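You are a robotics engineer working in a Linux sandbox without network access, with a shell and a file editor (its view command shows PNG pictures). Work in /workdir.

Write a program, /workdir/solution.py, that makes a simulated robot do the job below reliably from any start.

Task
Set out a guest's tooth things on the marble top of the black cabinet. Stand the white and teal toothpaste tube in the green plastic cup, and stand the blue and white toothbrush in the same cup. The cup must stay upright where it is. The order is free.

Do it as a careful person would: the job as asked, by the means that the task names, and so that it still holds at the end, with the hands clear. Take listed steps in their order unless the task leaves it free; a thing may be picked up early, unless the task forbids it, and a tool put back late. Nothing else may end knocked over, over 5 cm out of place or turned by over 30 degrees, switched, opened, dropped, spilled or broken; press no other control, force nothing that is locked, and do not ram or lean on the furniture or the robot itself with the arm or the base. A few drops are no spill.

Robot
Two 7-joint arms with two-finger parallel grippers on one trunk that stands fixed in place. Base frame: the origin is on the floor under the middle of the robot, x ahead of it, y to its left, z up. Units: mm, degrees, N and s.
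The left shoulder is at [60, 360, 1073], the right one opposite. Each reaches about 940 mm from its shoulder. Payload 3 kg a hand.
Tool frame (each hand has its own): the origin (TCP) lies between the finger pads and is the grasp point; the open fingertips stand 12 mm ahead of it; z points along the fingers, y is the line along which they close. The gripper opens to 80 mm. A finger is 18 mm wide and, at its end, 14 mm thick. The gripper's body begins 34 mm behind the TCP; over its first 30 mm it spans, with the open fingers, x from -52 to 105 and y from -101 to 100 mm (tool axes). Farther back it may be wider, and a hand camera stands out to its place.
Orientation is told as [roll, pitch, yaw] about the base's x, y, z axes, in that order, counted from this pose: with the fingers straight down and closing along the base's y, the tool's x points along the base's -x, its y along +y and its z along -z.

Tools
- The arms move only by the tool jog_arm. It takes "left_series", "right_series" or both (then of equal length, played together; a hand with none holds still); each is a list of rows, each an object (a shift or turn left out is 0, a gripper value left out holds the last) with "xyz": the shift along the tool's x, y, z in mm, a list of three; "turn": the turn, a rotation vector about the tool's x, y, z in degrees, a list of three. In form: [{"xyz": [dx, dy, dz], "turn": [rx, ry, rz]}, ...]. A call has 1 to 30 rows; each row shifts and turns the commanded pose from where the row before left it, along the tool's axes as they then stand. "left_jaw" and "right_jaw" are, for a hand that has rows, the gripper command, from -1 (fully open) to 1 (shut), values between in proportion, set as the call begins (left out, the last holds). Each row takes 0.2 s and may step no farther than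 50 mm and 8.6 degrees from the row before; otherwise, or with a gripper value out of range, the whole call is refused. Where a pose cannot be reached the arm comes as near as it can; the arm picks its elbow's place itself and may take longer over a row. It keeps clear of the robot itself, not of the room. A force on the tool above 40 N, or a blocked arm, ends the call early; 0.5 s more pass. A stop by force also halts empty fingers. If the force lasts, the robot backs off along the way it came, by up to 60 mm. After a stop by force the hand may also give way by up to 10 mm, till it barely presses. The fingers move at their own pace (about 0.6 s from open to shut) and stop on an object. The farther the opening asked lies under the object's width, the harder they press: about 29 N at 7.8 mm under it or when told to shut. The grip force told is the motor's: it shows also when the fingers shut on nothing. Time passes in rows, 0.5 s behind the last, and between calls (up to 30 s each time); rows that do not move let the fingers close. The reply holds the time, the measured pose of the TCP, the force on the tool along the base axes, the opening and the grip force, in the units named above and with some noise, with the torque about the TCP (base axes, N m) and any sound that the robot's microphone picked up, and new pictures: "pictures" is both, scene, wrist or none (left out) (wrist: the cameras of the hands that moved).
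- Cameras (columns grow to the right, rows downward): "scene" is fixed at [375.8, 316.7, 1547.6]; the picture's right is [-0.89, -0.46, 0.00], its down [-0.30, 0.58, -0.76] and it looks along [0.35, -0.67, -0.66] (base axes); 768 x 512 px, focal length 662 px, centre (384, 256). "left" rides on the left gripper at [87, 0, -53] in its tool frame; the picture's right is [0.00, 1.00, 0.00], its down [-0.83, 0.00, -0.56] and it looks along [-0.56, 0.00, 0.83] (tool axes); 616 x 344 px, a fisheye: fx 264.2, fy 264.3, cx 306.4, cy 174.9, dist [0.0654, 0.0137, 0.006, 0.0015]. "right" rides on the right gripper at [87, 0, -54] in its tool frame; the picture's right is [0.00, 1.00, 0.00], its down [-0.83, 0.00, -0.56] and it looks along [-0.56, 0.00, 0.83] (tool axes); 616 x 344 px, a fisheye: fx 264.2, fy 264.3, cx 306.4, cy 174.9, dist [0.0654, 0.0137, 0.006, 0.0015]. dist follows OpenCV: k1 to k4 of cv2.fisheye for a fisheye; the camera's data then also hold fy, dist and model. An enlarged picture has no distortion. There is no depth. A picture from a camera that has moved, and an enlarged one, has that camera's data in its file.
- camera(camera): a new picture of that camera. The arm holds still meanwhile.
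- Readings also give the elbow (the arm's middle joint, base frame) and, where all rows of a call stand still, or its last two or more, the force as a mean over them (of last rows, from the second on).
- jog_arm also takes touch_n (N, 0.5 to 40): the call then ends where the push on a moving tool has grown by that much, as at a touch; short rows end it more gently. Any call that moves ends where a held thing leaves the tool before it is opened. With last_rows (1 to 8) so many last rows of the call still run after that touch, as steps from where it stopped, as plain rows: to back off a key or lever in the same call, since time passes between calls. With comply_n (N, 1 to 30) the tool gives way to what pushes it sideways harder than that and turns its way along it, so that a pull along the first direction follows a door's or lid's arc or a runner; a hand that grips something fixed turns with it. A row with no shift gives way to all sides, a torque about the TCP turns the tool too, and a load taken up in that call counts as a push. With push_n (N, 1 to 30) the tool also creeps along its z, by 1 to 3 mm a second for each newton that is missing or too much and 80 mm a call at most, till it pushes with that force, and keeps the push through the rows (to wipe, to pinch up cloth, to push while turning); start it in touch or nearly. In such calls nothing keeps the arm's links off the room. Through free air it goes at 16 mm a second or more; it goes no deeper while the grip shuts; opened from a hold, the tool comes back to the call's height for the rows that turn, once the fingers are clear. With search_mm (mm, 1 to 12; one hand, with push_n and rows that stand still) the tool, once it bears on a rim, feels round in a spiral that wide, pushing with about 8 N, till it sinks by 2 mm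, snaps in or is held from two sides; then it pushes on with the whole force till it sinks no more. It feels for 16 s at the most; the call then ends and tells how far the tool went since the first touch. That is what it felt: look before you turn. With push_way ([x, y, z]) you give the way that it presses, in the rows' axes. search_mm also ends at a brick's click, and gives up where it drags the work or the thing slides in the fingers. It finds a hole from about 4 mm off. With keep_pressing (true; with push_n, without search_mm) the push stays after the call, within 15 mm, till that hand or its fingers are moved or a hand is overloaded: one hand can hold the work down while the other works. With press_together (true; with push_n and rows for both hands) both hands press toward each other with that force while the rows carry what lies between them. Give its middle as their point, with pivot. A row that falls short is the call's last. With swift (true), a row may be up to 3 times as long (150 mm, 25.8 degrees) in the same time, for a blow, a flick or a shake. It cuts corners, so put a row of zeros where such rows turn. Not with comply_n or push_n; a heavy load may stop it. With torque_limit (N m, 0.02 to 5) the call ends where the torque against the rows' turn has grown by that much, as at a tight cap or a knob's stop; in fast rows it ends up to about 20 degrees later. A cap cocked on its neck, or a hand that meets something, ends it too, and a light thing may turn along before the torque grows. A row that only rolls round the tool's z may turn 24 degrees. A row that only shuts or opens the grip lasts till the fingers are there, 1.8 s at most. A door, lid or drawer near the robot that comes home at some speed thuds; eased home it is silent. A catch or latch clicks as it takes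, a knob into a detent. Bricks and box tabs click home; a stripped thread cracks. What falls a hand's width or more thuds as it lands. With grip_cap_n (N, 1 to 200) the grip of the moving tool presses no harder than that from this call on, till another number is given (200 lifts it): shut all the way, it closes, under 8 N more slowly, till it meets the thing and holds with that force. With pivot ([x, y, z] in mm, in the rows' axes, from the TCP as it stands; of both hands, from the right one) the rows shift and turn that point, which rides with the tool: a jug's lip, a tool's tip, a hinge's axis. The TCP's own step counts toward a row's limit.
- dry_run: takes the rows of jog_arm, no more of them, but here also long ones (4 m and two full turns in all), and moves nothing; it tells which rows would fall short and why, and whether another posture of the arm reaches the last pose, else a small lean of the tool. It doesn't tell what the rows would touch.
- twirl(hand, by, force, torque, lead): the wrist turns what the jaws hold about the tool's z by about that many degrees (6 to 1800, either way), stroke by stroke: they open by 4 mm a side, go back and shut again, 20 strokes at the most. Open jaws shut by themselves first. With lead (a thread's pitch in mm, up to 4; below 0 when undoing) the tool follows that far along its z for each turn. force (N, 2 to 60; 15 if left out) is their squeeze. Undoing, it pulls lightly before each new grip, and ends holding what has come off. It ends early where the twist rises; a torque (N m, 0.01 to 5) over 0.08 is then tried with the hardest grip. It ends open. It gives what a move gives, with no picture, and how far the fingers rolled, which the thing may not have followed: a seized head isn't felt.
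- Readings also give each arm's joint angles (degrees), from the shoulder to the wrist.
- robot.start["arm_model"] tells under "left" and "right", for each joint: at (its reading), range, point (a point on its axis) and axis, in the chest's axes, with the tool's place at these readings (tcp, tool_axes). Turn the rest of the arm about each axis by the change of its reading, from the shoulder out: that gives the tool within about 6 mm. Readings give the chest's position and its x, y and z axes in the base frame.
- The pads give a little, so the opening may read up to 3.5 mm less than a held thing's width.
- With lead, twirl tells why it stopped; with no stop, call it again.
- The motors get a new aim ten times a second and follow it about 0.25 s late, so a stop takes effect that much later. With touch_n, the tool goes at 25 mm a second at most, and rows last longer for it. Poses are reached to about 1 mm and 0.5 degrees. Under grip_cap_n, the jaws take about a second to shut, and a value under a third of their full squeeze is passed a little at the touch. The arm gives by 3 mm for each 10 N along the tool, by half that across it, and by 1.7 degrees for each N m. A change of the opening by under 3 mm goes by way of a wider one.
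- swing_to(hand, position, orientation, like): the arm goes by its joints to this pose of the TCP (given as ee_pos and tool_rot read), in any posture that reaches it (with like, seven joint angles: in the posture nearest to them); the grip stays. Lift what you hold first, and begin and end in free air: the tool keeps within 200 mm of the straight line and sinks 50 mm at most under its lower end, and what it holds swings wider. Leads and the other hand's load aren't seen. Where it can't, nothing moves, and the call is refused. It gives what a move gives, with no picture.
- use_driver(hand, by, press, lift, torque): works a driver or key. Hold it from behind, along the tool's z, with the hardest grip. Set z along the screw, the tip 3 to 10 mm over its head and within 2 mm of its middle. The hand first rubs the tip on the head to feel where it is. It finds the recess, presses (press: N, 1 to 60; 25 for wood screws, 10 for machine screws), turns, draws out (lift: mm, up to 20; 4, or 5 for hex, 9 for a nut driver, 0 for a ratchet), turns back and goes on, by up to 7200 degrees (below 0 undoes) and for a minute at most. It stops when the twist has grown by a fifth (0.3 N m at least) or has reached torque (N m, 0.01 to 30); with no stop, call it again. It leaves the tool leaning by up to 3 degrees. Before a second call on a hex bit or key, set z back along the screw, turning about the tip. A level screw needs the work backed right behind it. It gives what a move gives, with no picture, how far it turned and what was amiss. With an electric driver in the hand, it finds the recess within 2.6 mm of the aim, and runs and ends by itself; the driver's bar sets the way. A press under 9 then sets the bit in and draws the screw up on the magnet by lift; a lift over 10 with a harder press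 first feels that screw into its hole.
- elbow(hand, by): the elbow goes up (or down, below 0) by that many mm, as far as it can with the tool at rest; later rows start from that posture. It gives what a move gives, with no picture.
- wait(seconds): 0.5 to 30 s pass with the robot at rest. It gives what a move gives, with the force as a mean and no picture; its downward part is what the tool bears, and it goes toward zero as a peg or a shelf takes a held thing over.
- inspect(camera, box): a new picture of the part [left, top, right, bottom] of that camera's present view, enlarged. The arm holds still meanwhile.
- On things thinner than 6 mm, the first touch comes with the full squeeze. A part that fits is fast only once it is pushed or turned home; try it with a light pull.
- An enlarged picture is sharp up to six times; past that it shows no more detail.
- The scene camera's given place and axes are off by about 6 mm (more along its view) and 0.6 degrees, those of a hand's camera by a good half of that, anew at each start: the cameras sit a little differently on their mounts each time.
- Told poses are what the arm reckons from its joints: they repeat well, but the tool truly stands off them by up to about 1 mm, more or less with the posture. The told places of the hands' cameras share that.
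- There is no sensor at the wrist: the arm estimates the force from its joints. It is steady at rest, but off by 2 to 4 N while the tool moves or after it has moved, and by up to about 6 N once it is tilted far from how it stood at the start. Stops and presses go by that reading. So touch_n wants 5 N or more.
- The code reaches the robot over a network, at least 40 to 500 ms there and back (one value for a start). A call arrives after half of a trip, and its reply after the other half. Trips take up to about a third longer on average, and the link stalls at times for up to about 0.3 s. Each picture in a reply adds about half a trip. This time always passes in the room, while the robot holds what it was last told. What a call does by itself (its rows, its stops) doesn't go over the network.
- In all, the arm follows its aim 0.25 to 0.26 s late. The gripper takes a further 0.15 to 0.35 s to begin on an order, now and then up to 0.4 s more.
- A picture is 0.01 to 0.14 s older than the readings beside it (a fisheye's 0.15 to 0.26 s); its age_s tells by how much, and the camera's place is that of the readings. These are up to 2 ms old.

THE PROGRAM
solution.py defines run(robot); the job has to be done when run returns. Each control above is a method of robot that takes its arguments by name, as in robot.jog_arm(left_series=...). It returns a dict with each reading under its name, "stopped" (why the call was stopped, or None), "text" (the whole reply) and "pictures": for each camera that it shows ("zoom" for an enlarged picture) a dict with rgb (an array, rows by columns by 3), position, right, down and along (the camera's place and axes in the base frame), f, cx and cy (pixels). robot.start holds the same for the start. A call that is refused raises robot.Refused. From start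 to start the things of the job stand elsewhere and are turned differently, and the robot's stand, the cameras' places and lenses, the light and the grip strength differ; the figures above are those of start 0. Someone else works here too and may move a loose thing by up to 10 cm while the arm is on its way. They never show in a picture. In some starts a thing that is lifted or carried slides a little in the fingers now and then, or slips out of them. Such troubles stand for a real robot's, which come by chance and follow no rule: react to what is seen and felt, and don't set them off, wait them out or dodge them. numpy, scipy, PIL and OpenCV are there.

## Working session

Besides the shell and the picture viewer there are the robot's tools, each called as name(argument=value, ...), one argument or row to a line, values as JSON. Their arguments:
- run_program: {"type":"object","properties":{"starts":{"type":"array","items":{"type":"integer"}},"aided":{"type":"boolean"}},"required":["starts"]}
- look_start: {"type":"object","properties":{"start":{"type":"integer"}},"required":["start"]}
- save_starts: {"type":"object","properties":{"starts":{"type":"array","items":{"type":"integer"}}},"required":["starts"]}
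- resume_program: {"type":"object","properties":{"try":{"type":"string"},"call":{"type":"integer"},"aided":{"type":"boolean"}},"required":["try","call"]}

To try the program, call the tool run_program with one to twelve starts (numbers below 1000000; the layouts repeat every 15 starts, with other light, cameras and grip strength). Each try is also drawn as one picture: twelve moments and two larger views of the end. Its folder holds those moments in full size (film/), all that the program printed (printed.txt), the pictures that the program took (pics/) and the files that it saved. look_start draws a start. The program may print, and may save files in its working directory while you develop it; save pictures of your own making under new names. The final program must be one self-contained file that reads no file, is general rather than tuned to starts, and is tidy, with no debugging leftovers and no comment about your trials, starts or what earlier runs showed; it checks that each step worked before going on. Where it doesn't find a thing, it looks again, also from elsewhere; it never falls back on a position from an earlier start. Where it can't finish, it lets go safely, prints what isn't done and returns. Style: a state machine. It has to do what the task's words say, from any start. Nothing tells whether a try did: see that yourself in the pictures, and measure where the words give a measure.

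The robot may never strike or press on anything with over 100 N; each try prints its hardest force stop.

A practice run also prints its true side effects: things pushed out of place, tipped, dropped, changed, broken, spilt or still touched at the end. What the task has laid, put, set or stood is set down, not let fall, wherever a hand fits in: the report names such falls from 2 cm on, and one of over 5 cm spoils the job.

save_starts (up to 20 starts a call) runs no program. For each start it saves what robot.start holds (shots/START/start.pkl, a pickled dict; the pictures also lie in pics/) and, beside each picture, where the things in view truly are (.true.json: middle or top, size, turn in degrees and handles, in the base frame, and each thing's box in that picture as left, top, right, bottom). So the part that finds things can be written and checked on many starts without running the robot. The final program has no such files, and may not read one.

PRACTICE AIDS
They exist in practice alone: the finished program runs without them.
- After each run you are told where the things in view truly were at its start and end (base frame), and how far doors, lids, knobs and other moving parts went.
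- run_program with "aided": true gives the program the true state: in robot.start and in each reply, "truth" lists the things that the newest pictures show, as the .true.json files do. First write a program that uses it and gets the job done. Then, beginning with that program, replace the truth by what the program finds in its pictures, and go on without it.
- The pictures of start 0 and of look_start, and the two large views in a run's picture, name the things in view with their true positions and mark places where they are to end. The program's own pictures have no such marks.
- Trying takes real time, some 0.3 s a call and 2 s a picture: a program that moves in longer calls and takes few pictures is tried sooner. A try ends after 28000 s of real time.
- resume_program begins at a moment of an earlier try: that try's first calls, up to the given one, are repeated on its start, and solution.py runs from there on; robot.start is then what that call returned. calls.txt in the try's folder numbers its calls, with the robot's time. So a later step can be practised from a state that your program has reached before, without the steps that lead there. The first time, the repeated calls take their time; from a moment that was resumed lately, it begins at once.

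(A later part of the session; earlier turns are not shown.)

View /workdir/dev/m_scene0.png

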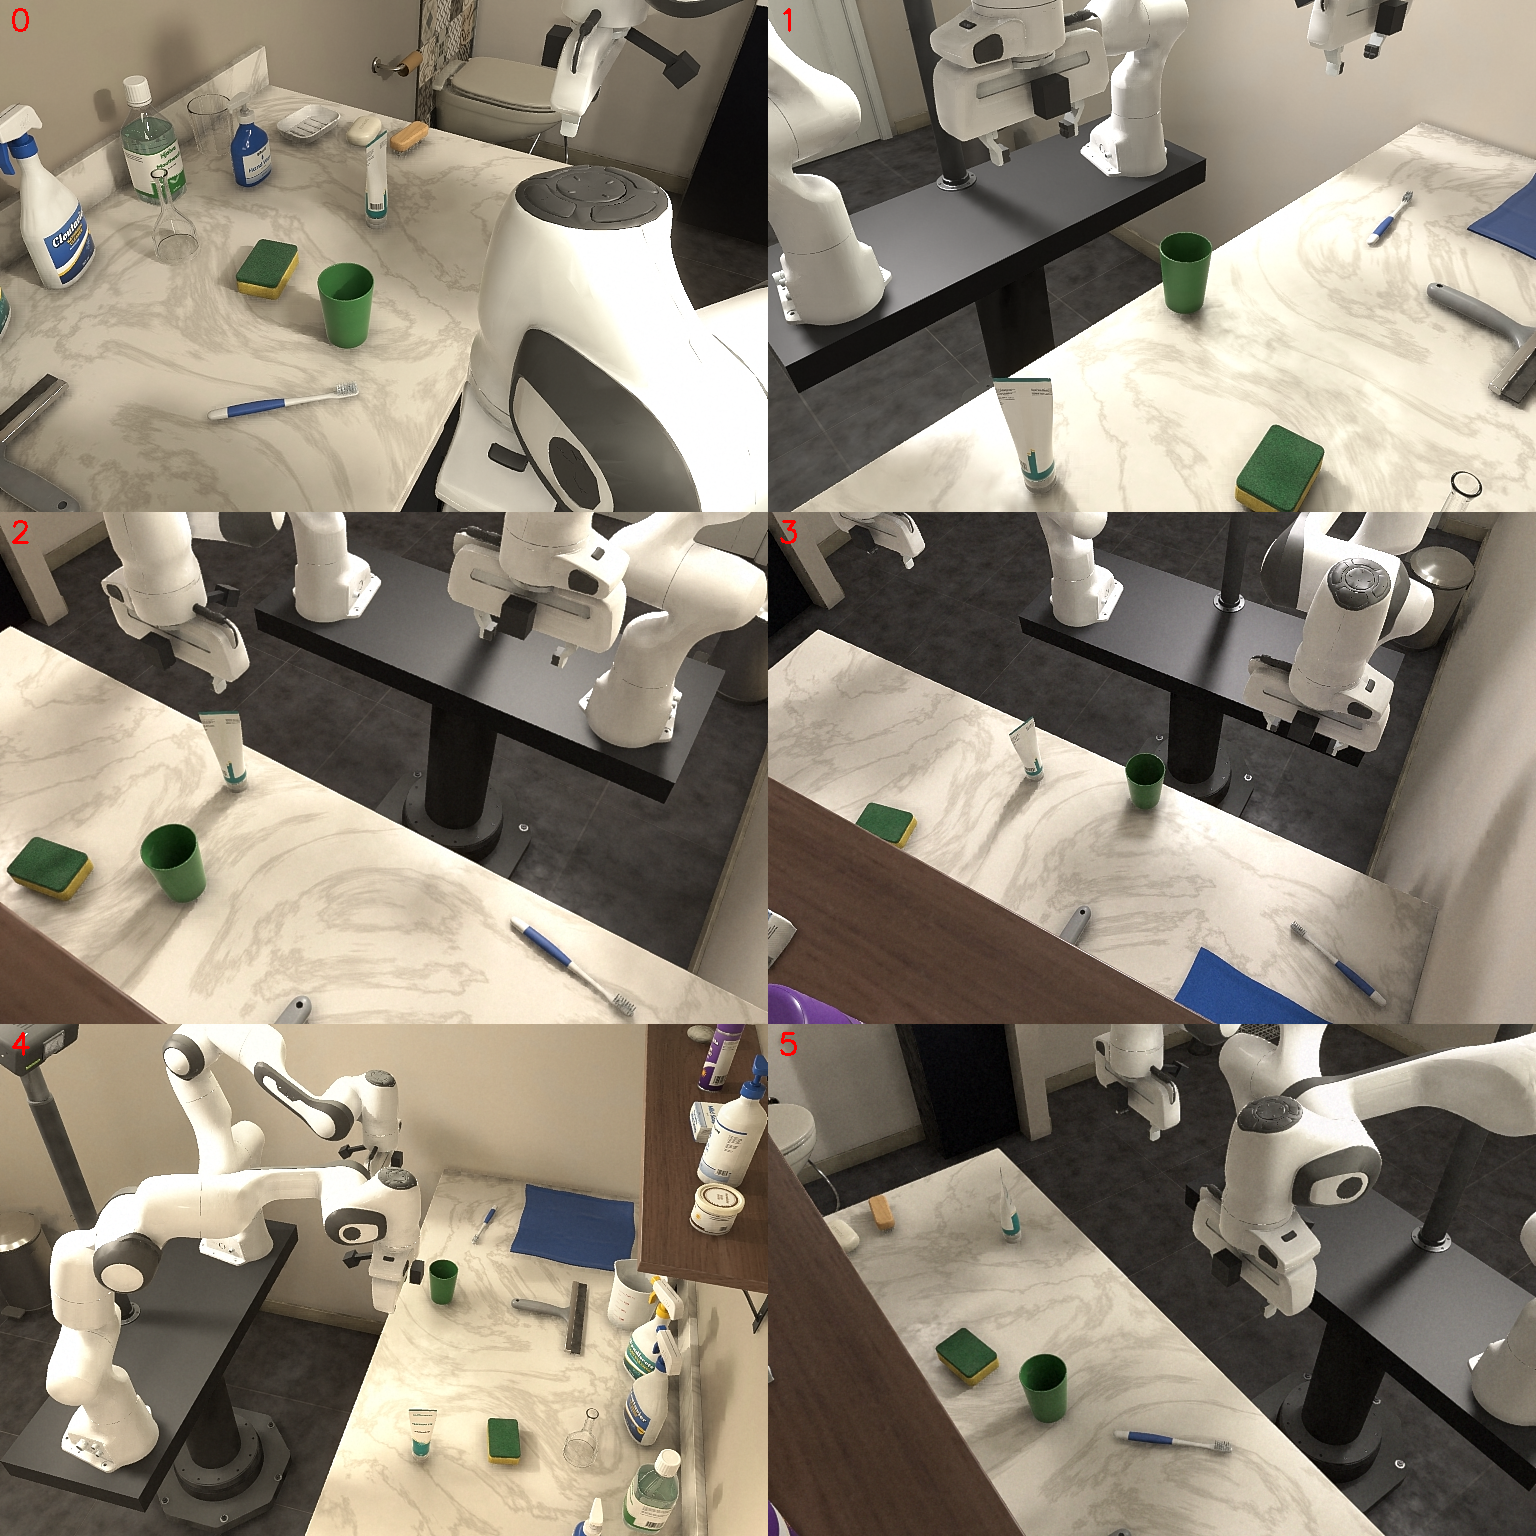

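View /workdir/dev/m_scene1.png

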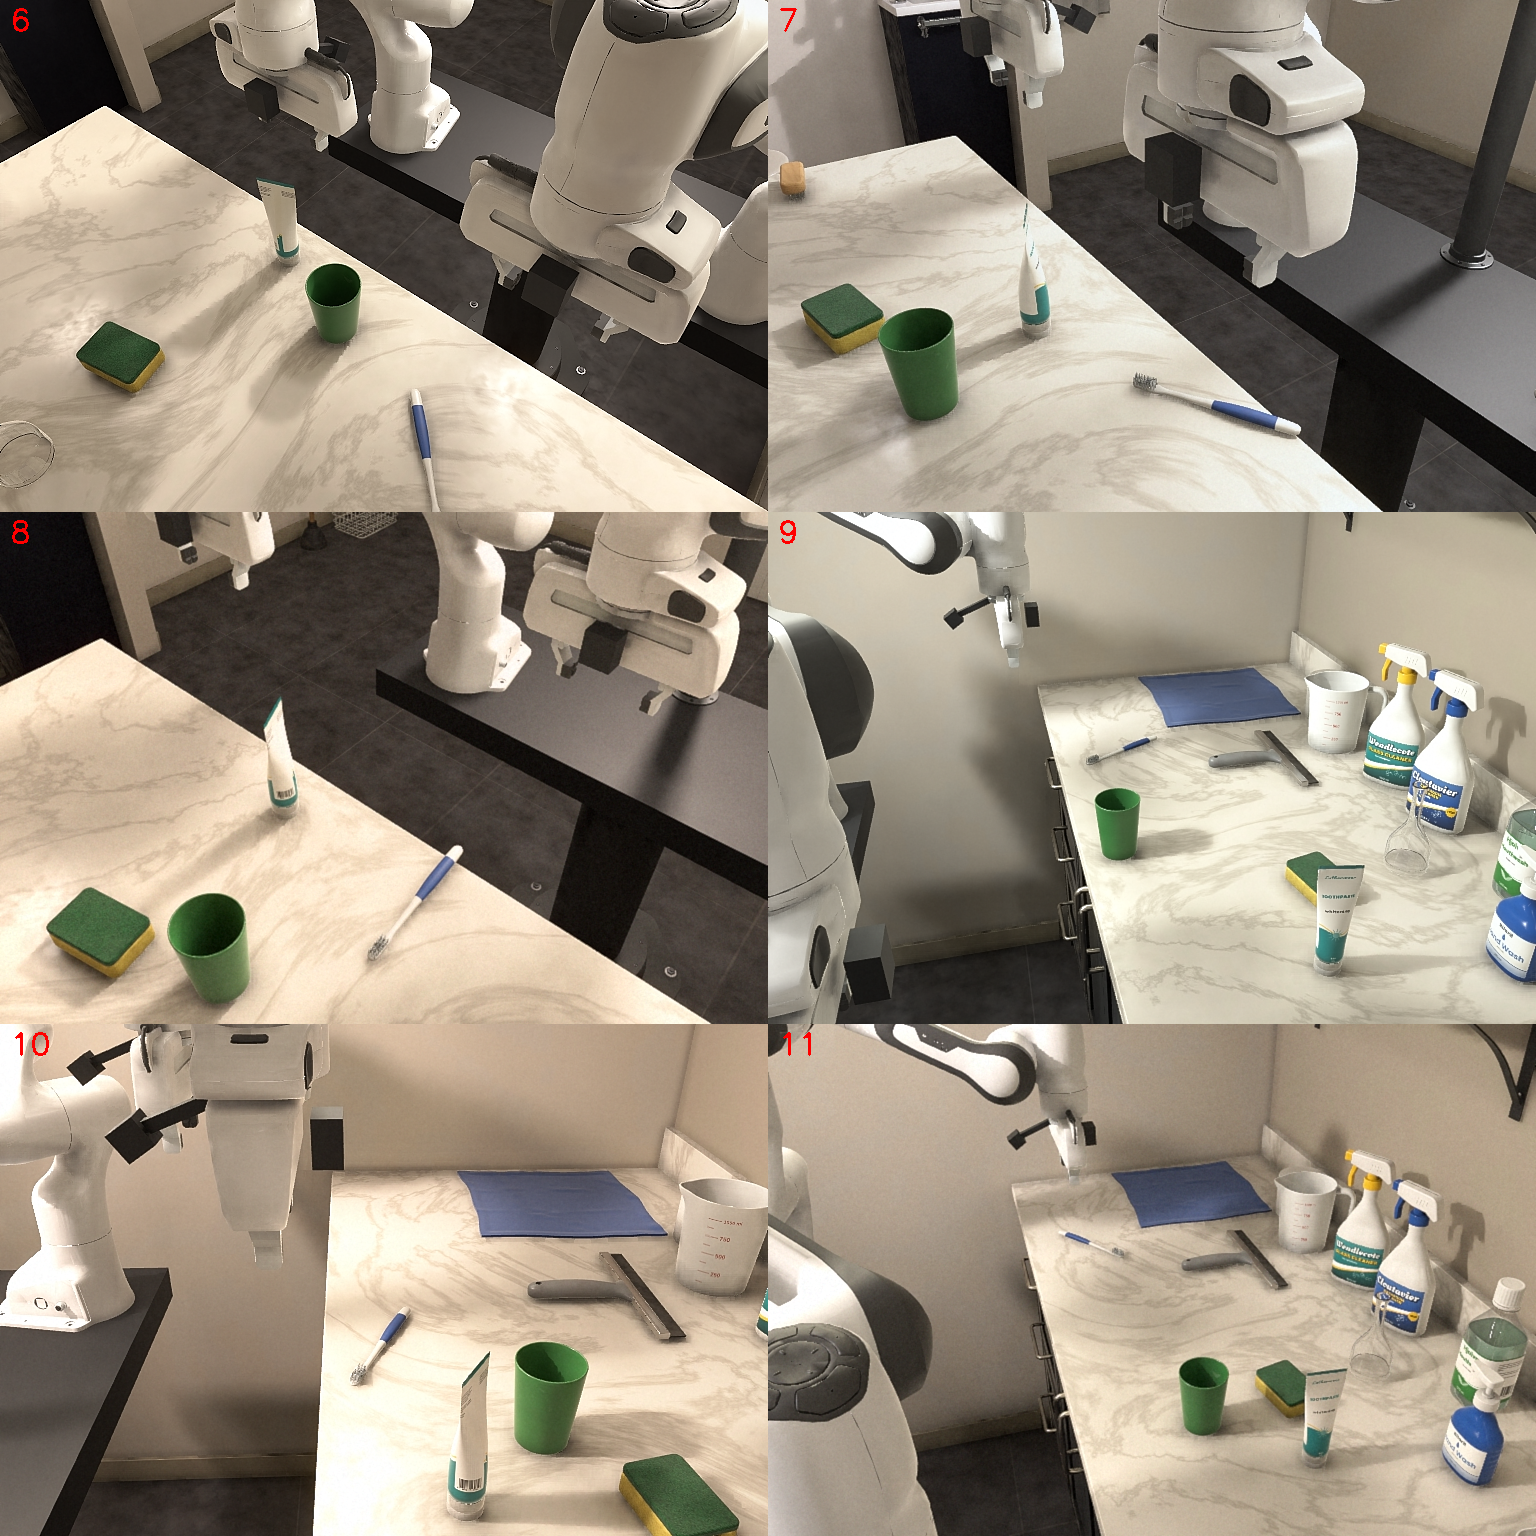

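View /workdir/dev/m_scene2.png

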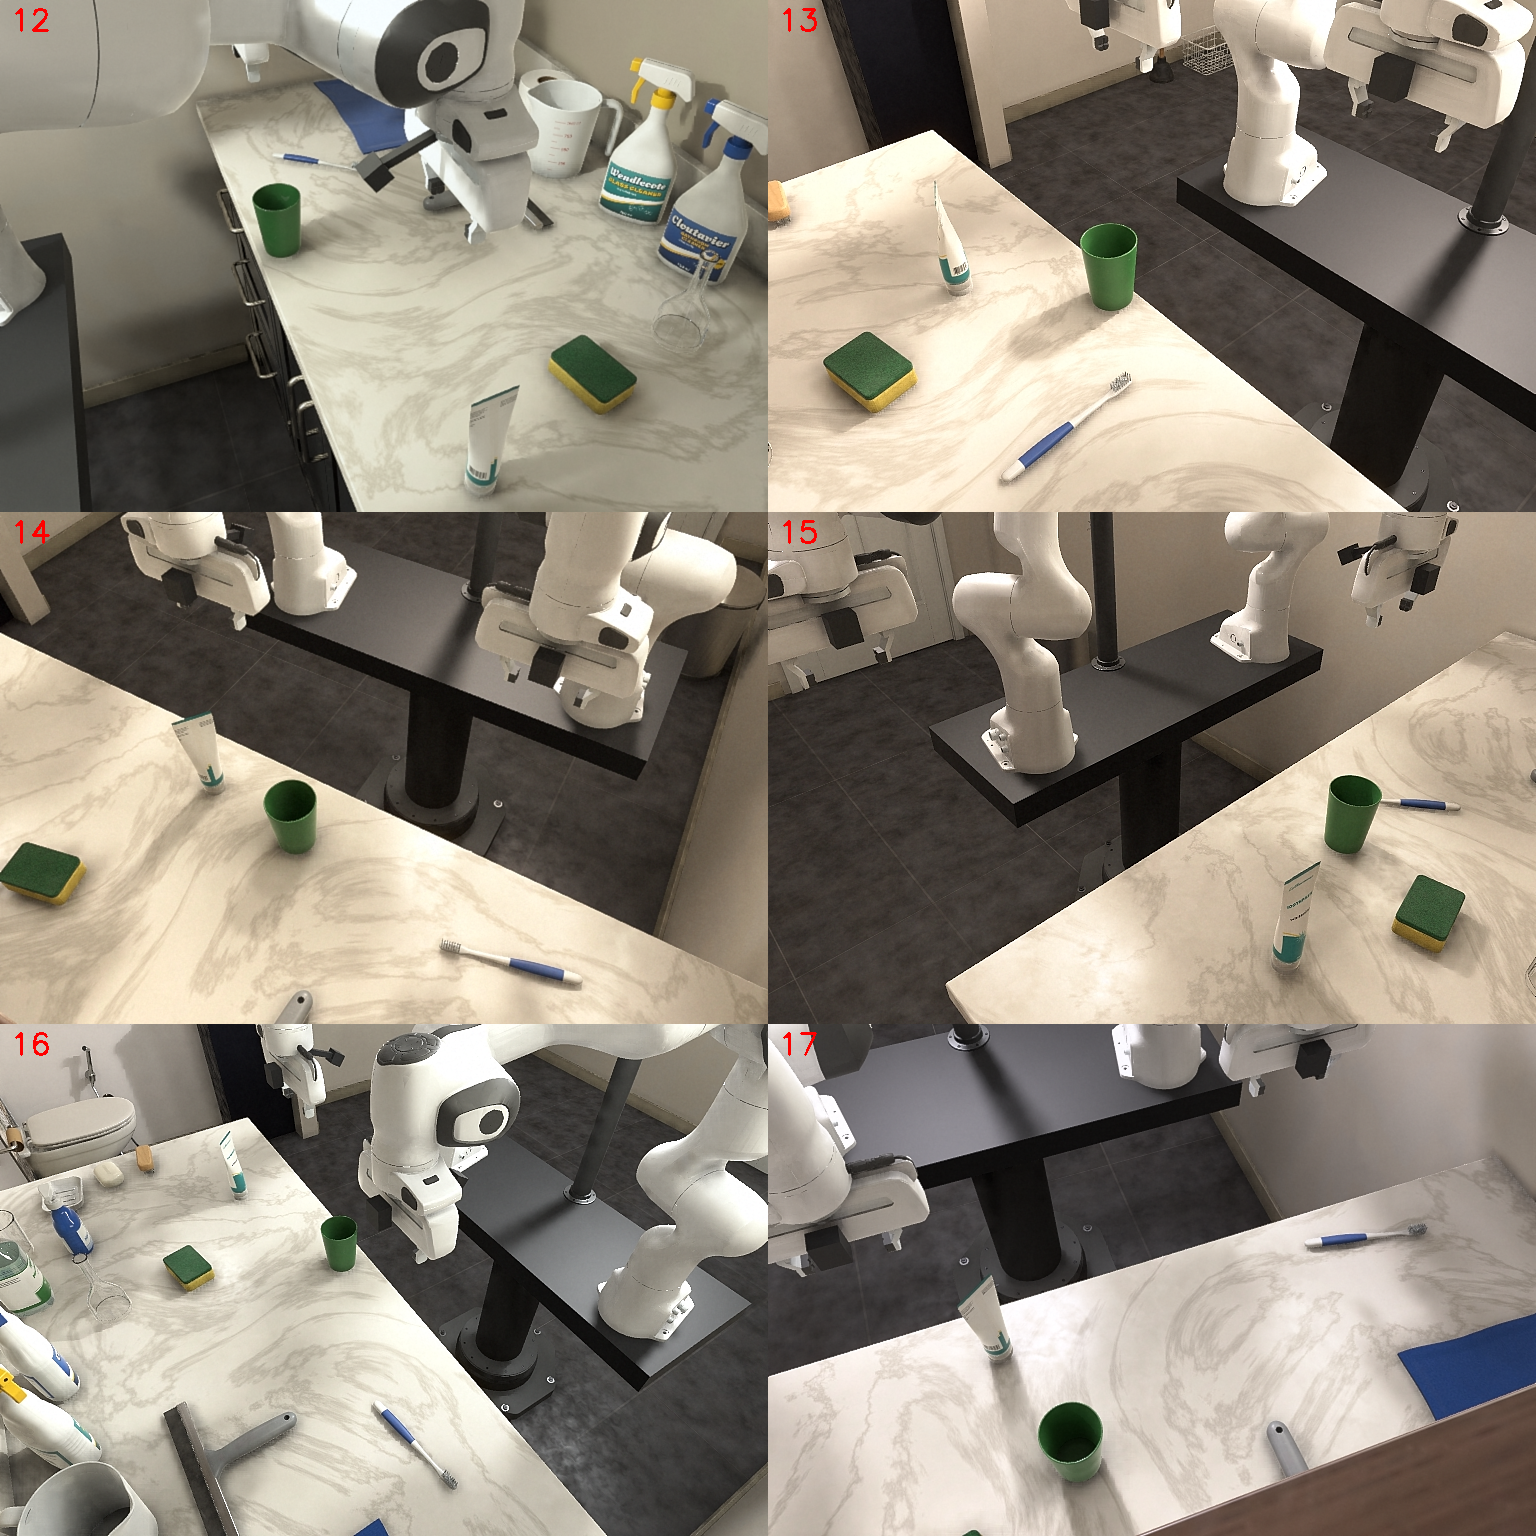

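```bash
cd /workdir; cat > dev/tr.py <<'E'
import json,pickle,sys,glob
for s in sorted(int(x.split('/')[1]) for x in glob.glob('shots/*')):
    d=pickle.load(open(f'shots/{s}/start.pkl','rb'))
    T={}
    for c in ['scene','left','right']:
        for t in json.load(open(f'shots/{s}/pics/000_{c}.true.json'))['things']:
            T.setdefault(t['name'],t).setdefault('cams',[]).append(c[0])
    print(s,d['left_ee_pos'],d['left_tool_rot'],d['right_ee_pos'],d['right_tool_rot'],d['chest position'],d['pictures']['scene']['position'],d['pictures']['scene']['along'],d['pictures']['scene']['f'])
    for n,t in T.items():
        print('    ',n,{k:v for k,v in t.items() if k not in('name','box')})
E
python3 dev/tr.py
```

```text
0 [408.7, 44.3, 1088.7] [-0.1, -0.1, 0.0] [491.3, -412.2, 1179.9] [0.1, -0.1, 0.0] [-0.2, -0.0, 1072.9] [ 375.8  316.7 1547.6] [ 0.3499 -0.6696 -0.6552] 662.5
     toothpaste tube {'centre': [788.0, -465.0, 942.0], 'size': [56.0, 36.0, 165.0], 'yaw': 84.0, 'tilt': 0, 'foot_top_z': [860.0, 1025.0], 'cams': ['s', 'l', 'r']}
     beaker {'top': [706.0, -224.0, 864.0], 'size': [39.0, 39.0], 'yaw': -86.0, 'cams': ['s', 'l', 'r']}
     toothbrush {'centre': [716.0, -82.0, 868.0], 'size': [190.0, 15.0, 17.0], 'yaw': -140.0, 'tilt': 0, 'foot_top_z': [860.0, 877.0], 'handles': [[745.0, -57.0, 864.0]], 'cams': ['s', 'l', 'r']}
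     plastic cup {'centre': [706.0, -224.0, 910.0], 'size': [74.0, 72.0, 100.0], 'yaw': -86.0, 'tilt': 0, 'foot_top_z': [860.0, 960.0], 'cams': ['s', 'l', 'r']}
1 [634.2, 254.3, 1170.4] [0.0, 0.1, 0.0] [507.5, -197.9, 1158.1] [0.0, 0.0, 0.0] [-0.0, -0.1, 1073.0] [1070.4 -550.  1486.8] [-0.5823  0.5584 -0.5908] 639.4
     toothpaste tube {'centre': [685.0, -358.0, 942.0], 'size': [56.0, 36.0, 165.0], 'yaw': -134.0, 'tilt': 0, 'foot_top_z': [860.0, 1025.0], 'cams': ['s', 'l', 'r']}
     beaker {'top': [586.0, -26.0, 864.0], 'size': [39.0, 39.0], 'yaw': 152.0, 'cams': ['s', 'l', 'r']}
     toothbrush {'centre': [687.0, 388.0, 868.0], 'size': [190.0, 15.0, 17.0], 'yaw': 99.0, 'tilt': 0, 'foot_top_z': [860.0, 877.0], 'handles': [[693.0, 350.0, 864.0]], 'cams': ['s', 'l', 'r']}
     plastic cup {'centre': [586.0, -26.0, 910.0], 'size': [74.0, 72.0, 100.0], 'yaw': 152.0, 'tilt': 0, 'foot_top_z': [860.0, 960.0], 'cams': ['s', 'l', 'r']}
     squeegee {'centre': [920.0, 250.0, 872.0], 'size': [250.0, 180.0, 25.0], 'yaw': -90.0, 'tilt': 0, 'foot_top_z': [860.0, 885.0], 'handles': [[887.0, 250.0, 872.0]], 'cams': ['s', 'l', 'r']}
2 [466.9, 255.5, 1178.4] [0.0, 0.0, 0.0] [646.8, -143.8, 1080.5] [0.0, 0.0, 0.0] [0.0, 0.0, 1072.9] [1103.8  459.5 1707.5] [-0.5413 -0.3431 -0.7677] 674.0
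     toothpaste tube {'centre': [652.0, -104.0, 942.0], 'size': [56.0, 36.0, 165.0], 'yaw': -56.0, 'tilt': 0, 'foot_top_z': [860.0, 1025.0], 'cams': ['s', 'l', 'r']}
     beaker {'top': [833.0, -47.0, 864.0], 'size': [39.0, 39.0], 'yaw': 18.0, 'cams': ['s', 'l', 'r']}
     toothbrush {'centre': [656.0, 461.0, 868.0], 'size': [190.0, 15.0, 17.0], 'yaw': 78.0, 'tilt': 0, 'foot_top_z': [860.0, 877.0], 'handles': [[648.0, 424.0, 864.0]], 'cams': ['s', 'l', 'r']}
     plastic cup {'centre': [833.0, -47.0, 910.0], 'size': [74.0, 72.0, 100.0], 'yaw': 18.0, 'tilt': 0, 'foot_top_z': [860.0, 960.0], 'cams': ['s', 'l', 'r']}
     sponge {'centre': [920.0, -220.0, 876.0], 'corners': [[959.0, -258.0, 863.0], [940.0, -170.0, 863.0], [881.0, -183.0, 863.0], [900.0, -270.0, 889.0]], 'top_z': 892.0, 'cams': ['s', 'l', 'r']}
3 [522.3, 372.9, 1157.1] [0.0, 0.0, 0.0] [440.1, -538.3, 1103.2] [0.0, 0.0, 0.0] [0.0, 0.1, 1073.2] [1105.4  427.7 1870.5] [-0.4972 -0.2653 -0.8261] 586.6
     toothpaste tube {'centre': [634.0, -92.0, 942.0], 'size': [56.0, 36.0, 165.0], 'yaw': -14.0, 'tilt': 0, 'foot_top_z': [860.0, 1025.0], 'cams': ['s', 'l', 'r']}
     beaker {'top': [575.0, 130.0, 864.0], 'size': [39.0, 39.0], 'yaw': -150.0, 'cams': ['s', 'l', 'r']}
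     toothbrush {'centre': [711.0, 567.0, 868.0], 'size': [190.0, 15.0, 17.0], 'yaw': -107.0, 'tilt': 0, 'foot_top_z': [860.0, 877.0], 'handles': [[722.0, 603.0, 864.0]], 'cams': ['s', 'l', 'r']}
     plastic cup {'centre': [575.0, 130.0, 910.0], 'size': [74.0, 72.0, 100.0], 'yaw': -150.0, 'tilt': 0, 'foot_top_z': [860.0, 960.0], 'cams': ['s', 'l', 'r']}
4 [500.4, 312.8, 1109.8] [0.0, 0.0, 0.0] [655.5, -116.7, 1161.1] [0.0, 0.0, 0.0] [-0.0, 0.0, 1073.1] [  919.6 -1094.3  2165.9] [-0.1883  0.6907 -0.6982] 703.4
     toothpaste tube {'centre': [756.0, -291.0, 942.0], 'size': [56.0, 36.0, 165.0], 'yaw': 14.0, 'tilt': 0, 'foot_top_z': [860.0, 1025.0], 'cams': ['s', 'l', 'r']}
     beaker {'top': [698.0, 183.0, 864.0], 'size': [39.0, 39.0], 'yaw': -153.0, 'cams': ['s', 'l', 'r']}
     toothbrush {'centre': [756.0, 504.0, 868.0], 'size': [190.0, 15.0, 17.0], 'yaw': -101.0, 'tilt': 0, 'foot_top_z': [860.0, 877.0], 'handles': [[763.0, 541.0, 864.0]], 'cams': ['s', 'l', 'r']}
     plastic cup {'centre': [698.0, 183.0, 910.0], 'size': [74.0, 72.0, 100.0], 'yaw': -153.0, 'tilt': 0, 'foot_top_z': [860.0, 960.0], 'cams': ['s', 'l', 'r']}
     sponge {'centre': [920.0, -220.0, 876.0], 'corners': [[959.0, -258.0, 863.0], [940.0, -170.0, 863.0], [881.0, -183.0, 863.0], [900.0, -270.0, 889.0]], 'top_z': 892.0, 'cams': ['s', 'l', 'r']}
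5 [555.4, 105.1, 1131.6] [0.0, -0.1, 0.0] [437.2, -313.4, 1133.7] [0.0, 0.0, 0.0] [0.0, 0.1, 1072.9] [1058.8  560.5 1841.7] [-0.4144 -0.5541 -0.722 ] 703.4
     toothpaste tube {'centre': [654.0, -454.0, 942.0], 'size': [56.0, 36.0, 165.0], 'yaw': -114.0, 'tilt': 0, 'foot_top_z': [860.0, 1025.0], 'cams': ['s', 'l', 'r']}
     beaker {'top': [807.0, -55.0, 864.0], 'size': [39.0, 39.0], 'yaw': 14.0, 'cams': ['s', 'l', 'r']}
     toothbrush {'centre': [684.0, 116.0, 868.0], 'size': [190.0, 15.0, 17.0], 'yaw': 135.0, 'tilt': 0, 'foot_top_z': [860.0, 877.0], 'handles': [[711.0, 89.0, 864.0]], 'cams': ['s', 'l', 'r']}
     plastic cup {'centre': [807.0, -55.0, 910.0], 'size': [74.0, 72.0, 100.0], 'yaw': 14.0, 'tilt': 0, 'foot_top_z': [860.0, 960.0], 'cams': ['s', 'l', 'r']}
6 [582.9, 195.4, 1142.6] [0.0, 0.0, 0.0] [505.8, -214.6, 1098.7] [-0.1, 0.0, 0.0] [-0.0, -0.0, 1073.0] [ 935.4  264.1 1576.2] [-0.5076 -0.4004 -0.7629] 594.3
     toothpaste tube {'centre': [546.0, -221.0, 942.0], 'size': [56.0, 36.0, 165.0], 'yaw': -70.0, 'tilt': 0, 'foot_top_z': [860.0, 1025.0], 'cams': ['s', 'l', 'r']}
     beaker {'top': [596.0, -77.0, 864.0], 'size': [39.0, 39.0], 'yaw': -86.0, 'cams': ['s', 'l', 'r']}
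     toothbrush {'centre': [677.0, 137.0, 868.0], 'size': [190.0, 15.0, 17.0], 'yaw': 45.0, 'tilt': 0, 'foot_top_z': [860.0, 877.0], 'handles': [[650.0, 110.0, 864.0]], 'cams': ['s', 'l', 'r']}
     plastic cup {'centre': [596.0, -77.0, 910.0], 'size': [74.0, 72.0, 100.0], 'yaw': -86.0, 'tilt': 0, 'foot_top_z': [860.0, 960.0], 'cams': ['s', 'l', 'r']}
     sponge {'centre': [820.0, -270.0, 876.0], 'corners': [[859.0, -308.0, 863.0], [840.0, -220.0, 863.0], [781.0, -233.0, 863.0], [800.0, -320.0, 889.0]], 'top_z': 892.0, 'cams': ['s', 'l', 'r']}
     squeegee {'centre': [870.0, 150.0, 872.0], 'size': [250.0, 180.0, 25.0], 'yaw': -90.0, 'tilt': 0, 'foot_top_z': [860.0, 885.0], 'handles': [[837.0, 150.0, 872.0]], 'cams': ['s', 'l', 'r']}
7 [612.6, 230.3, 1144.5] [0.0, -0.1, 0.0] [570.3, -209.8, 1127.3] [0.0, 0.0, 0.1] [-0.0, 0.0, 1073.2] [ 894.6  570.3 1405.1] [-0.4663 -0.7089 -0.5292] 703.4
     toothpaste tube {'centre': [626.0, -85.0, 942.0], 'size': [56.0, 36.0, 165.0], 'yaw': -119.0, 'tilt': 0, 'foot_top_z': [860.0, 1025.0], 'cams': ['s', 'l', 'r']}
     beaker {'top': [777.0, -34.0, 864.0], 'size': [39.0, 39.0], 'yaw': -164.0, 'cams': ['s', 'l', 'r']}
     toothbrush {'centre': [528.0, 142.0, 868.0], 'size': [190.0, 15.0, 17.0], 'yaw': -57.0, 'tilt': 0, 'foot_top_z': [860.0, 877.0], 'handles': [[507.0, 174.0, 864.0]], 'cams': ['s', 'l', 'r']}
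     plastic cup {'centre': [777.0, -34.0, 910.0], 'size': [74.0, 72.0, 100.0], 'yaw': -164.0, 'tilt': 0, 'foot_top_z': [860.0, 960.0], 'cams': ['s', 'l', 'r']}
     sponge {'centre': [820.0, -220.0, 876.0], 'corners': [[859.0, -258.0, 863.0], [840.0, -170.0, 863.0], [781.0, -182.0, 863.0], [800.0, -270.0, 889.0]], 'top_z': 892.0, 'cams': ['s', 'l', 'r']}
     squeegee {'centre': [870.0, 200.0, 872.0], 'size': [250.0, 180.0, 25.0], 'yaw': -90.0, 'tilt': 0, 'foot_top_z': [860.0, 885.0], 'handles': [[837.0, 200.0, 872.0]], 'cams': ['s', 'l', 'r']}
8 [409.2, 40.2, 1100.4] [0.1, -0.1, -0.1] [538.4, -424.8, 1125.7] [0.0, 0.0, 0.0] [-0.0, -0.0, 1073.0] [1003.6  239.8 1527.4] [-0.5547 -0.4701 -0.6866] 703.1
     toothpaste tube {'centre': [605.0, -262.0, 942.0], 'size': [56.0, 36.0, 165.0], 'yaw': 27.0, 'tilt': 0, 'foot_top_z': [860.0, 1025.0], 'cams': ['s', 'l', 'r']}
     beaker {'top': [817.0, -135.0, 864.0], 'size': [39.0, 39.0], 'yaw': -171.0, 'cams': ['s', 'l', 'r']}
     toothbrush {'centre': [606.0, -41.0, 868.0], 'size': [190.0, 15.0, 17.0], 'yaw': 6.0, 'tilt': 0, 'foot_top_z': [860.0, 877.0], 'handles': [[568.0, -45.0, 864.0]], 'cams': ['s', 'l', 'r']}
     sponge {'centre': [870.0, -270.0, 876.0], 'corners': [[909.0, -308.0, 863.0], [890.0, -220.0, 863.0], [831.0, -232.0, 863.0], [850.0, -320.0, 889.0]], 'top_z': 892.0, 'cams': ['s', 'l', 'r']}
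9 [509.0, 182.1, 1128.1] [0.0, 0.0, 0.0] [332.7, -679.3, 1146.5] [0.0, 0.0, 0.0] [0.2, 0.0, 1072.9] [  478.8 -1063.6  1537.7] [ 0.2024  0.8585 -0.4713] 703.4
     toothpaste tube {'centre': [858.0, -428.0, 942.0], 'size': [56.0, 36.0, 165.0], 'yaw': -12.0, 'tilt': 0, 'foot_top_z': [860.0, 1025.0], 'cams': ['s', 'l', 'r']}
     beaker {'top': [642.0, -97.0, 864.0], 'size': [39.0, 39.0], 'yaw': -123.0, 'cams': ['s', 'l', 'r']}
     toothbrush {'centre': [721.0, 263.0, 868.0], 'size': [190.0, 15.0, 17.0], 'yaw': -153.0, 'tilt': 0, 'foot_top_z': [860.0, 877.0], 'handles': [[755.0, 280.0, 864.0]], 'cams': ['s', 'l', 'r']}
     plastic cup {'centre': [642.0, -97.0, 910.0], 'size': [74.0, 72.0, 100.0], 'yaw': -123.0, 'tilt': 0, 'foot_top_z': [860.0, 960.0], 'cams': ['s', 'l', 'r']}
10 [332.1, 47.6, 1147.3] [0.0, 0.1, -0.1] [464.3, -253.1, 1163.6] [0.0, 0.0, 0.0] [-0.1, 0.1, 1073.1] [ 524.8 -728.7 1377.2] [ 0.0375  0.8728 -0.4867] 703.4
     toothpaste tube {'centre': [625.0, -250.0, 942.0], 'size': [56.0, 36.0, 165.0], 'yaw': -124.0, 'tilt': 0, 'foot_top_z': [860.0, 1025.0], 'cams': ['s', 'l', 'r']}
     beaker {'top': [722.0, -154.0, 864.0], 'size': [39.0, 39.0], 'yaw': -22.0, 'cams': ['s', 'l', 'r']}
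     toothbrush {'centre': [558.0, 30.0, 868.0], 'size': [190.0, 15.0, 17.0], 'yaw': -115.0, 'tilt': 0, 'foot_top_z': [860.0, 877.0], 'handles': [[574.0, 65.0, 864.0]], 'cams': ['s', 'l', 'r']}
     plastic cup {'centre': [722.0, -154.0, 910.0], 'size': [74.0, 72.0, 100.0], 'yaw': -22.0, 'tilt': 0, 'foot_top_z': [860.0, 960.0], 'cams': ['s', 'l', 'r']}
11 [615.3, 248.7, 1096.8] [0.0, 0.0, 0.0] [336.1, -676.6, 1113.6] [0.0, 0.0, -0.1] [-0.0, -0.2, 1073.0] [ 437.6 -994.3 1619.6] [ 0.2243  0.8157 -0.5332] 703.4
     toothpaste tube {'centre': [849.0, -358.0, 942.0], 'size': [56.0, 36.0, 165.0], 'yaw': -5.0, 'tilt': 0, 'foot_top_z': [860.0, 1025.0], 'cams': ['s', 'l', 'r']}
     beaker {'top': [719.0, -241.0, 864.0], 'size': [39.0, 39.0], 'yaw': 123.0, 'cams': ['s', 'l', 'r']}
     toothbrush {'centre': [665.0, 362.0, 868.0], 'size': [190.0, 15.0, 17.0], 'yaw': -53.0, 'tilt': 0, 'foot_top_z': [860.0, 877.0], 'handles': [[642.0, 392.0, 864.0]], 'cams': ['s', 'l', 'r']}
     squeegee {'centre': [920.0, 200.0, 872.0], 'size': [250.0, 180.0, 25.0], 'yaw': -90.0, 'tilt': 0, 'foot_top_z': [860.0, 885.0], 'handles': [[887.0, 200.0, 872.0]], 'cams': ['s', 'l', 'r']}
12 [536.3, 317.7, 1105.6] [0.0, -0.5, -0.2] [652.3, -170.8, 1126.0] [0.0, 0.0, -0.1] [0.0, 0.1, 1073.0] [ 367.5 -664.9 1545. ] [ 0.287   0.7009 -0.6529] 658.1
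     toothpaste tube {'centre': [617.0, -345.0, 942.0], 'size': [56.0, 36.0, 165.0], 'yaw': -177.0, 'tilt': 0, 'foot_top_z': [860.0, 1025.0], 'cams': ['s', 'l', 'r']}
     beaker {'top': [523.0, 147.0, 864.0], 'size': [39.0, 39.0], 'yaw': 144.0, 'cams': ['s', 'l', 'r']}
     toothbrush {'centre': [654.0, 358.0, 868.0], 'size': [190.0, 15.0, 17.0], 'yaw': -38.0, 'tilt': 0, 'foot_top_z': [860.0, 877.0], 'handles': [[624.0, 381.0, 864.0]], 'cams': ['s', 'l', 'r']}
     plastic cup {'centre': [523.0, 147.0, 910.0], 'size': [74.0, 72.0, 100.0], 'yaw': 144.0, 'tilt': 0, 'foot_top_z': [860.0, 960.0], 'cams': ['s', 'l', 'r']}
     sponge {'centre': [820.0, -270.0, 876.0], 'corners': [[859.0, -308.0, 863.0], [840.0, -220.0, 863.0], [781.0, -233.0, 863.0], [800.0, -320.0, 889.0]], 'top_z': 892.0, 'cams': ['s', 'l', 'r']}
     bud vase {'centre': [980.0, -250.0, 935.0], 'size': [69.0, 69.0, 150.0], 'yaw': -90.0, 'tilt': 0, 'foot_top_z': [860.0, 1010.0], 'cams': ['s', 'l', 'r']}
     bathroom spray trigger {'centre': [1087.0, -106.0, 1085.0], 'handles': [[1085.0, -99.0, 1080.0]], 'moves': 'turns', 'axis': [-0.94, -0.34, 0.0], 'pivot': [1089.0, -110.0, 1108.0], 'now': -0.0, 'shut_open': [0.0, 20.0], 'cams': ['s', 'l', 'r']}
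13 [333.7, 39.5, 1143.4] [0.2, -0.2, -0.3] [419.4, -333.3, 1131.6] [0.0, 0.0, 0.0] [-0.0, -0.1, 1072.9] [ 953.   342.  1482.2] [-0.5067 -0.5831 -0.635 ] 660.3
     toothpaste tube {'centre': [711.0, -350.0, 942.0], 'size': [56.0, 36.0, 165.0], 'yaw': 64.0, 'tilt': 0, 'foot_top_z': [860.0, 1025.0], 'cams': ['s', 'l', 'r']}
     beaker {'top': [561.0, -194.0, 864.0], 'size': [39.0, 39.0], 'yaw': -169.0, 'cams': ['s', 'l', 'r']}
     toothbrush {'centre': [730.0, -55.0, 868.0], 'size': [190.0, 15.0, 17.0], 'yaw': -174.0, 'tilt': 0, 'foot_top_z': [860.0, 877.0], 'handles': [[768.0, -51.0, 864.0]], 'cams': ['s', 'l', 'r']}
     plastic cup {'centre': [561.0, -194.0, 910.0], 'size': [74.0, 72.0, 100.0], 'yaw': -169.0, 'tilt': 0, 'foot_top_z': [860.0, 960.0], 'cams': ['s', 'l', 'r']}
14 [454.6, 313.4, 1106.9] [0.0, 0.0, 0.0] [548.7, -155.1, 1111.2] [0.0, 0.0, 0.0] [0.0, 0.1, 1072.9] [1056.9  401.5 1659.5] [-0.5374 -0.2994 -0.7884] 620.7
     toothpaste tube {'centre': [672.0, -113.0, 942.0], 'size': [56.0, 36.0, 165.0], 'yaw': -36.0, 'tilt': 0, 'foot_top_z': [860.0, 1025.0], 'cams': ['s', 'l', 'r']}
     beaker {'top': [688.0, 56.0, 864.0], 'size': [39.0, 39.0], 'yaw': -146.0, 'cams': ['s', 'l', 'r']}
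     toothbrush {'centre': [712.0, 409.0, 868.0], 'size': [190.0, 15.0, 17.0], 'yaw': -76.0, 'tilt': 0, 'foot_top_z': [860.0, 877.0], 'handles': [[703.0, 446.0, 864.0]], 'cams': ['s', 'l', 'r']}
     plastic cup {'centre': [688.0, 56.0, 910.0], 'size': [74.0, 72.0, 100.0], 'yaw': -146.0, 'tilt': 0, 'foot_top_z': [860.0, 960.0], 'cams': ['s', 'l', 'r']}
     sponge {'centre': [920.0, -220.0, 876.0], 'corners': [[959.0, -258.0, 863.0], [940.0, -170.0, 863.0], [881.0, -183.0, 863.0], [900.0, -270.0, 889.0]], 'top_z': 892.0, 'cams': ['s', 'l', 'r']}
15 [580.6, 1.6, 1129.0] [0.0, 0.0, 0.0] [257.7, -730.7, 1164.4] [-0.1, 0.0, 0.0] [-0.2, -0.1, 1073.1] [1053.5 -923.4 1546.8] [-0.6019  0.5319 -0.5956] 642.5
     toothpaste tube {'centre': [788.0, -465.0, 942.0], 'size': [56.0, 36.0, 165.0], 'yaw': 84.0, 'tilt': 0, 'foot_top_z': [860.0, 1025.0], 'cams': ['s', 'l', 'r']}
     beaker {'top': [706.0, -224.0, 864.0], 'size': [39.0, 39.0], 'yaw': -86.0, 'cams': ['s', 'l', 'r']}
     toothbrush {'centre': [716.0, -82.0, 868.0], 'size': [190.0, 15.0, 17.0], 'yaw': -140.0, 'tilt': 0, 'foot_top_z': [860.0, 877.0], 'handles': [[745.0, -58.0, 864.0]], 'cams': ['s', 'l', 'r']}
     plastic cup {'centre': [706.0, -224.0, 910.0], 'size': [74.0, 72.0, 100.0], 'yaw': -86.0, 'tilt': 0, 'foot_top_z': [860.0, 960.0], 'cams': ['s', 'l', 'r']}
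16 [585.4, 192.9, 1111.6] [0.0, 0.0, 0.0] [545.4, -249.5, 1119.4] [0.0, 0.1, 0.0] [-0.1, 0.1, 1073.0] [ 904.4  645.7 1627.5] [-0.3586 -0.5667 -0.7418] 492.1
     toothpaste tube {'centre': [685.0, -358.0, 942.0], 'size': [56.0, 36.0, 165.0], 'yaw': -134.0, 'tilt': 0, 'foot_top_z': [860.0, 1025.0], 'cams': ['s', 'l', 'r']}
     beaker {'top': [586.0, -26.0, 864.0], 'size': [39.0, 39.0], 'yaw': 152.0, 'cams': ['s', 'l', 'r']}
     toothbrush {'centre': [687.0, 388.0, 868.0], 'size': [190.0, 15.0, 17.0], 'yaw': 99.0, 'tilt': 0, 'foot_top_z': [860.0, 877.0], 'handles': [[693.0, 350.0, 864.0]], 'cams': ['s', 'l', 'r']}
     plastic cup {'centre': [586.0, -26.0, 910.0], 'size': [74.0, 72.0, 100.0], 'yaw': 152.0, 'tilt': 0, 'foot_top_z': [860.0, 960.0], 'cams': ['s', 'l', 'r']}
     sponge {'centre': [870.0, -170.0, 876.0], 'corners': [[909.0, -208.0, 863.0], [890.0, -120.0, 863.0], [831.0, -133.0, 863.0], [850.0, -220.0, 889.0]], 'top_z': 892.0, 'cams': ['s', 'l', 'r']}
     squeegee {'centre': [920.0, 250.0, 872.0], 'size': [250.0, 180.0, 25.0], 'yaw': -90.0, 'tilt': 0, 'foot_top_z': [860.0, 885.0], 'handles': [[887.0, 250.0, 872.0]], 'cams': ['s', 'l', 'r']}
17 [505.1, 367.3, 1077.2] [0.0, 0.0, 0.0] [597.0, -220.2, 1084.5] [0.0, 0.0, 0.0] [0.0, -0.1, 1073.1] [1116.   -54.8 1705.5] [-0.503   0.1831 -0.8446] 689.6
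     toothpaste tube {'centre': [652.0, -104.0, 942.0], 'size': [56.0, 36.0, 165.0], 'yaw': -56.0, 'tilt': 0, 'foot_top_z': [860.0, 1025.0], 'cams': ['s', 'l', 'r']}
     beaker {'top': [833.0, -47.0, 864.0], 'size': [39.0, 39.0], 'yaw': 18.0, 'cams': ['s', 'l', 'r']}
     toothbrush {'centre': [656.0, 461.0, 868.0], 'size': [190.0, 15.0, 17.0], 'yaw': 78.0, 'tilt': 0, 'foot_top_z': [860.0, 877.0], 'handles': [[648.0, 424.0, 864.0]], 'cams': ['s', 'l', 'r']}
     plastic cup {'centre': [833.0, -47.0, 910.0], 'size': [74.0, 72.0, 100.0], 'yaw': 18.0, 'tilt': 0, 'foot_top_z': [860.0, 960.0], 'cams': ['s', 'l', 'r']}
     sponge {'centre': [920.0, -220.0, 876.0], 'corners': [[959.0, -258.0, 863.0], [940.0, -170.0, 863.0], [881.0, -183.0, 863.0], [900.0, -270.0, 889.0]], 'top_z': 892.0, 'cams': ['s', 'l', 'r']}
18 [445.7, 406.4, 1132.4] [-0.1, 0.0, 0.0] [439.3, -538.1, 1181.1] [0.1, 0.0, 0.1] [-0.1, 0.0, 1073.0] [1069.2 -935.9 1904. ] [-0.433   0.6742 -0.5982] 703.4
     toothpaste tube {'centre': [634.0, -92.0, 942.0], 'size': [56.0, 36.0, 165.0], 'yaw': -14.0, 'tilt': 0, 'foot_top_z': [860.0, 1025.0], 'cams': ['s', 'l', 'r']}
     beaker {'top': [575.0, 130.0, 864.0], 'size': [39.0, 39.0], 'yaw': -150.0, 'cams': ['s', 'l', 'r']}
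     toothbrush {'centre': [711.0, 567.0, 868.0], 'size': [190.0, 15.0, 17.0], 'yaw': -107.0, 'tilt': 0, 'foot_top_z': [860.0, 877.0], 'handles': [[722.0, 603.0, 864.0]], 'cams': ['s', 'l', 'r']}
     plastic cup {'centre': [575.0, 130.0, 910.0], 'size': [74.0, 72.0, 100.0], 'yaw': -150.0, 'tilt': 0, 'foot_top_z': [860.0, 960.0], 'cams': ['s', 'l', 'r']}
19 [442.9, 276.9, 1135.8] [0.0, 0.0, 0.0] [598.4, -87.0, 1156.7] [0.0, 0.0, -0.1] [-0.1, 0.1, 1073.0] [1095.7  449.7 1783.5] [-0.4501 -0.3235 -0.8323] 546.8
     toothpaste tube {'centre': [756.0, -291.0, 942.0], 'size': [56.0, 36.0, 165.0], 'yaw': 14.0, 'tilt': 0, 'foot_top_z': [860.0, 1025.0], 'cams': ['s', 'l', 'r']}
     beaker {'top': [698.0, 183.0, 864.0], 'size': [39.0, 39.0], 'yaw': -153.0, 'cams': ['s', 'l', 'r']}
     toothbrush {'centre': [756.0, 504.0, 868.0], 'size': [190.0, 15.0, 17.0], 'yaw': -101.0, 'tilt': 0, 'foot_top_z': [860.0, 877.0], 'handles': [[763.0, 541.0, 864.0]], 'cams': ['s', 'l', 'r']}
     plastic cup {'centre': [698.0, 183.0, 910.0], 'size': [74.0, 72.0, 100.0], 'yaw': -153.0, 'tilt': 0, 'foot_top_z': [860.0, 960.0], 'cams': ['s', 'l', 'r']}
     sponge {'centre': [920.0, -220.0, 876.0], 'corners': [[959.0, -258.0, 863.0], [940.0, -170.0, 863.0], [881.0, -182.0, 863.0], [900.0, -270.0, 889.0]], 'top_z': 892.0, 'cams': ['s', 'l', 'r']}
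```

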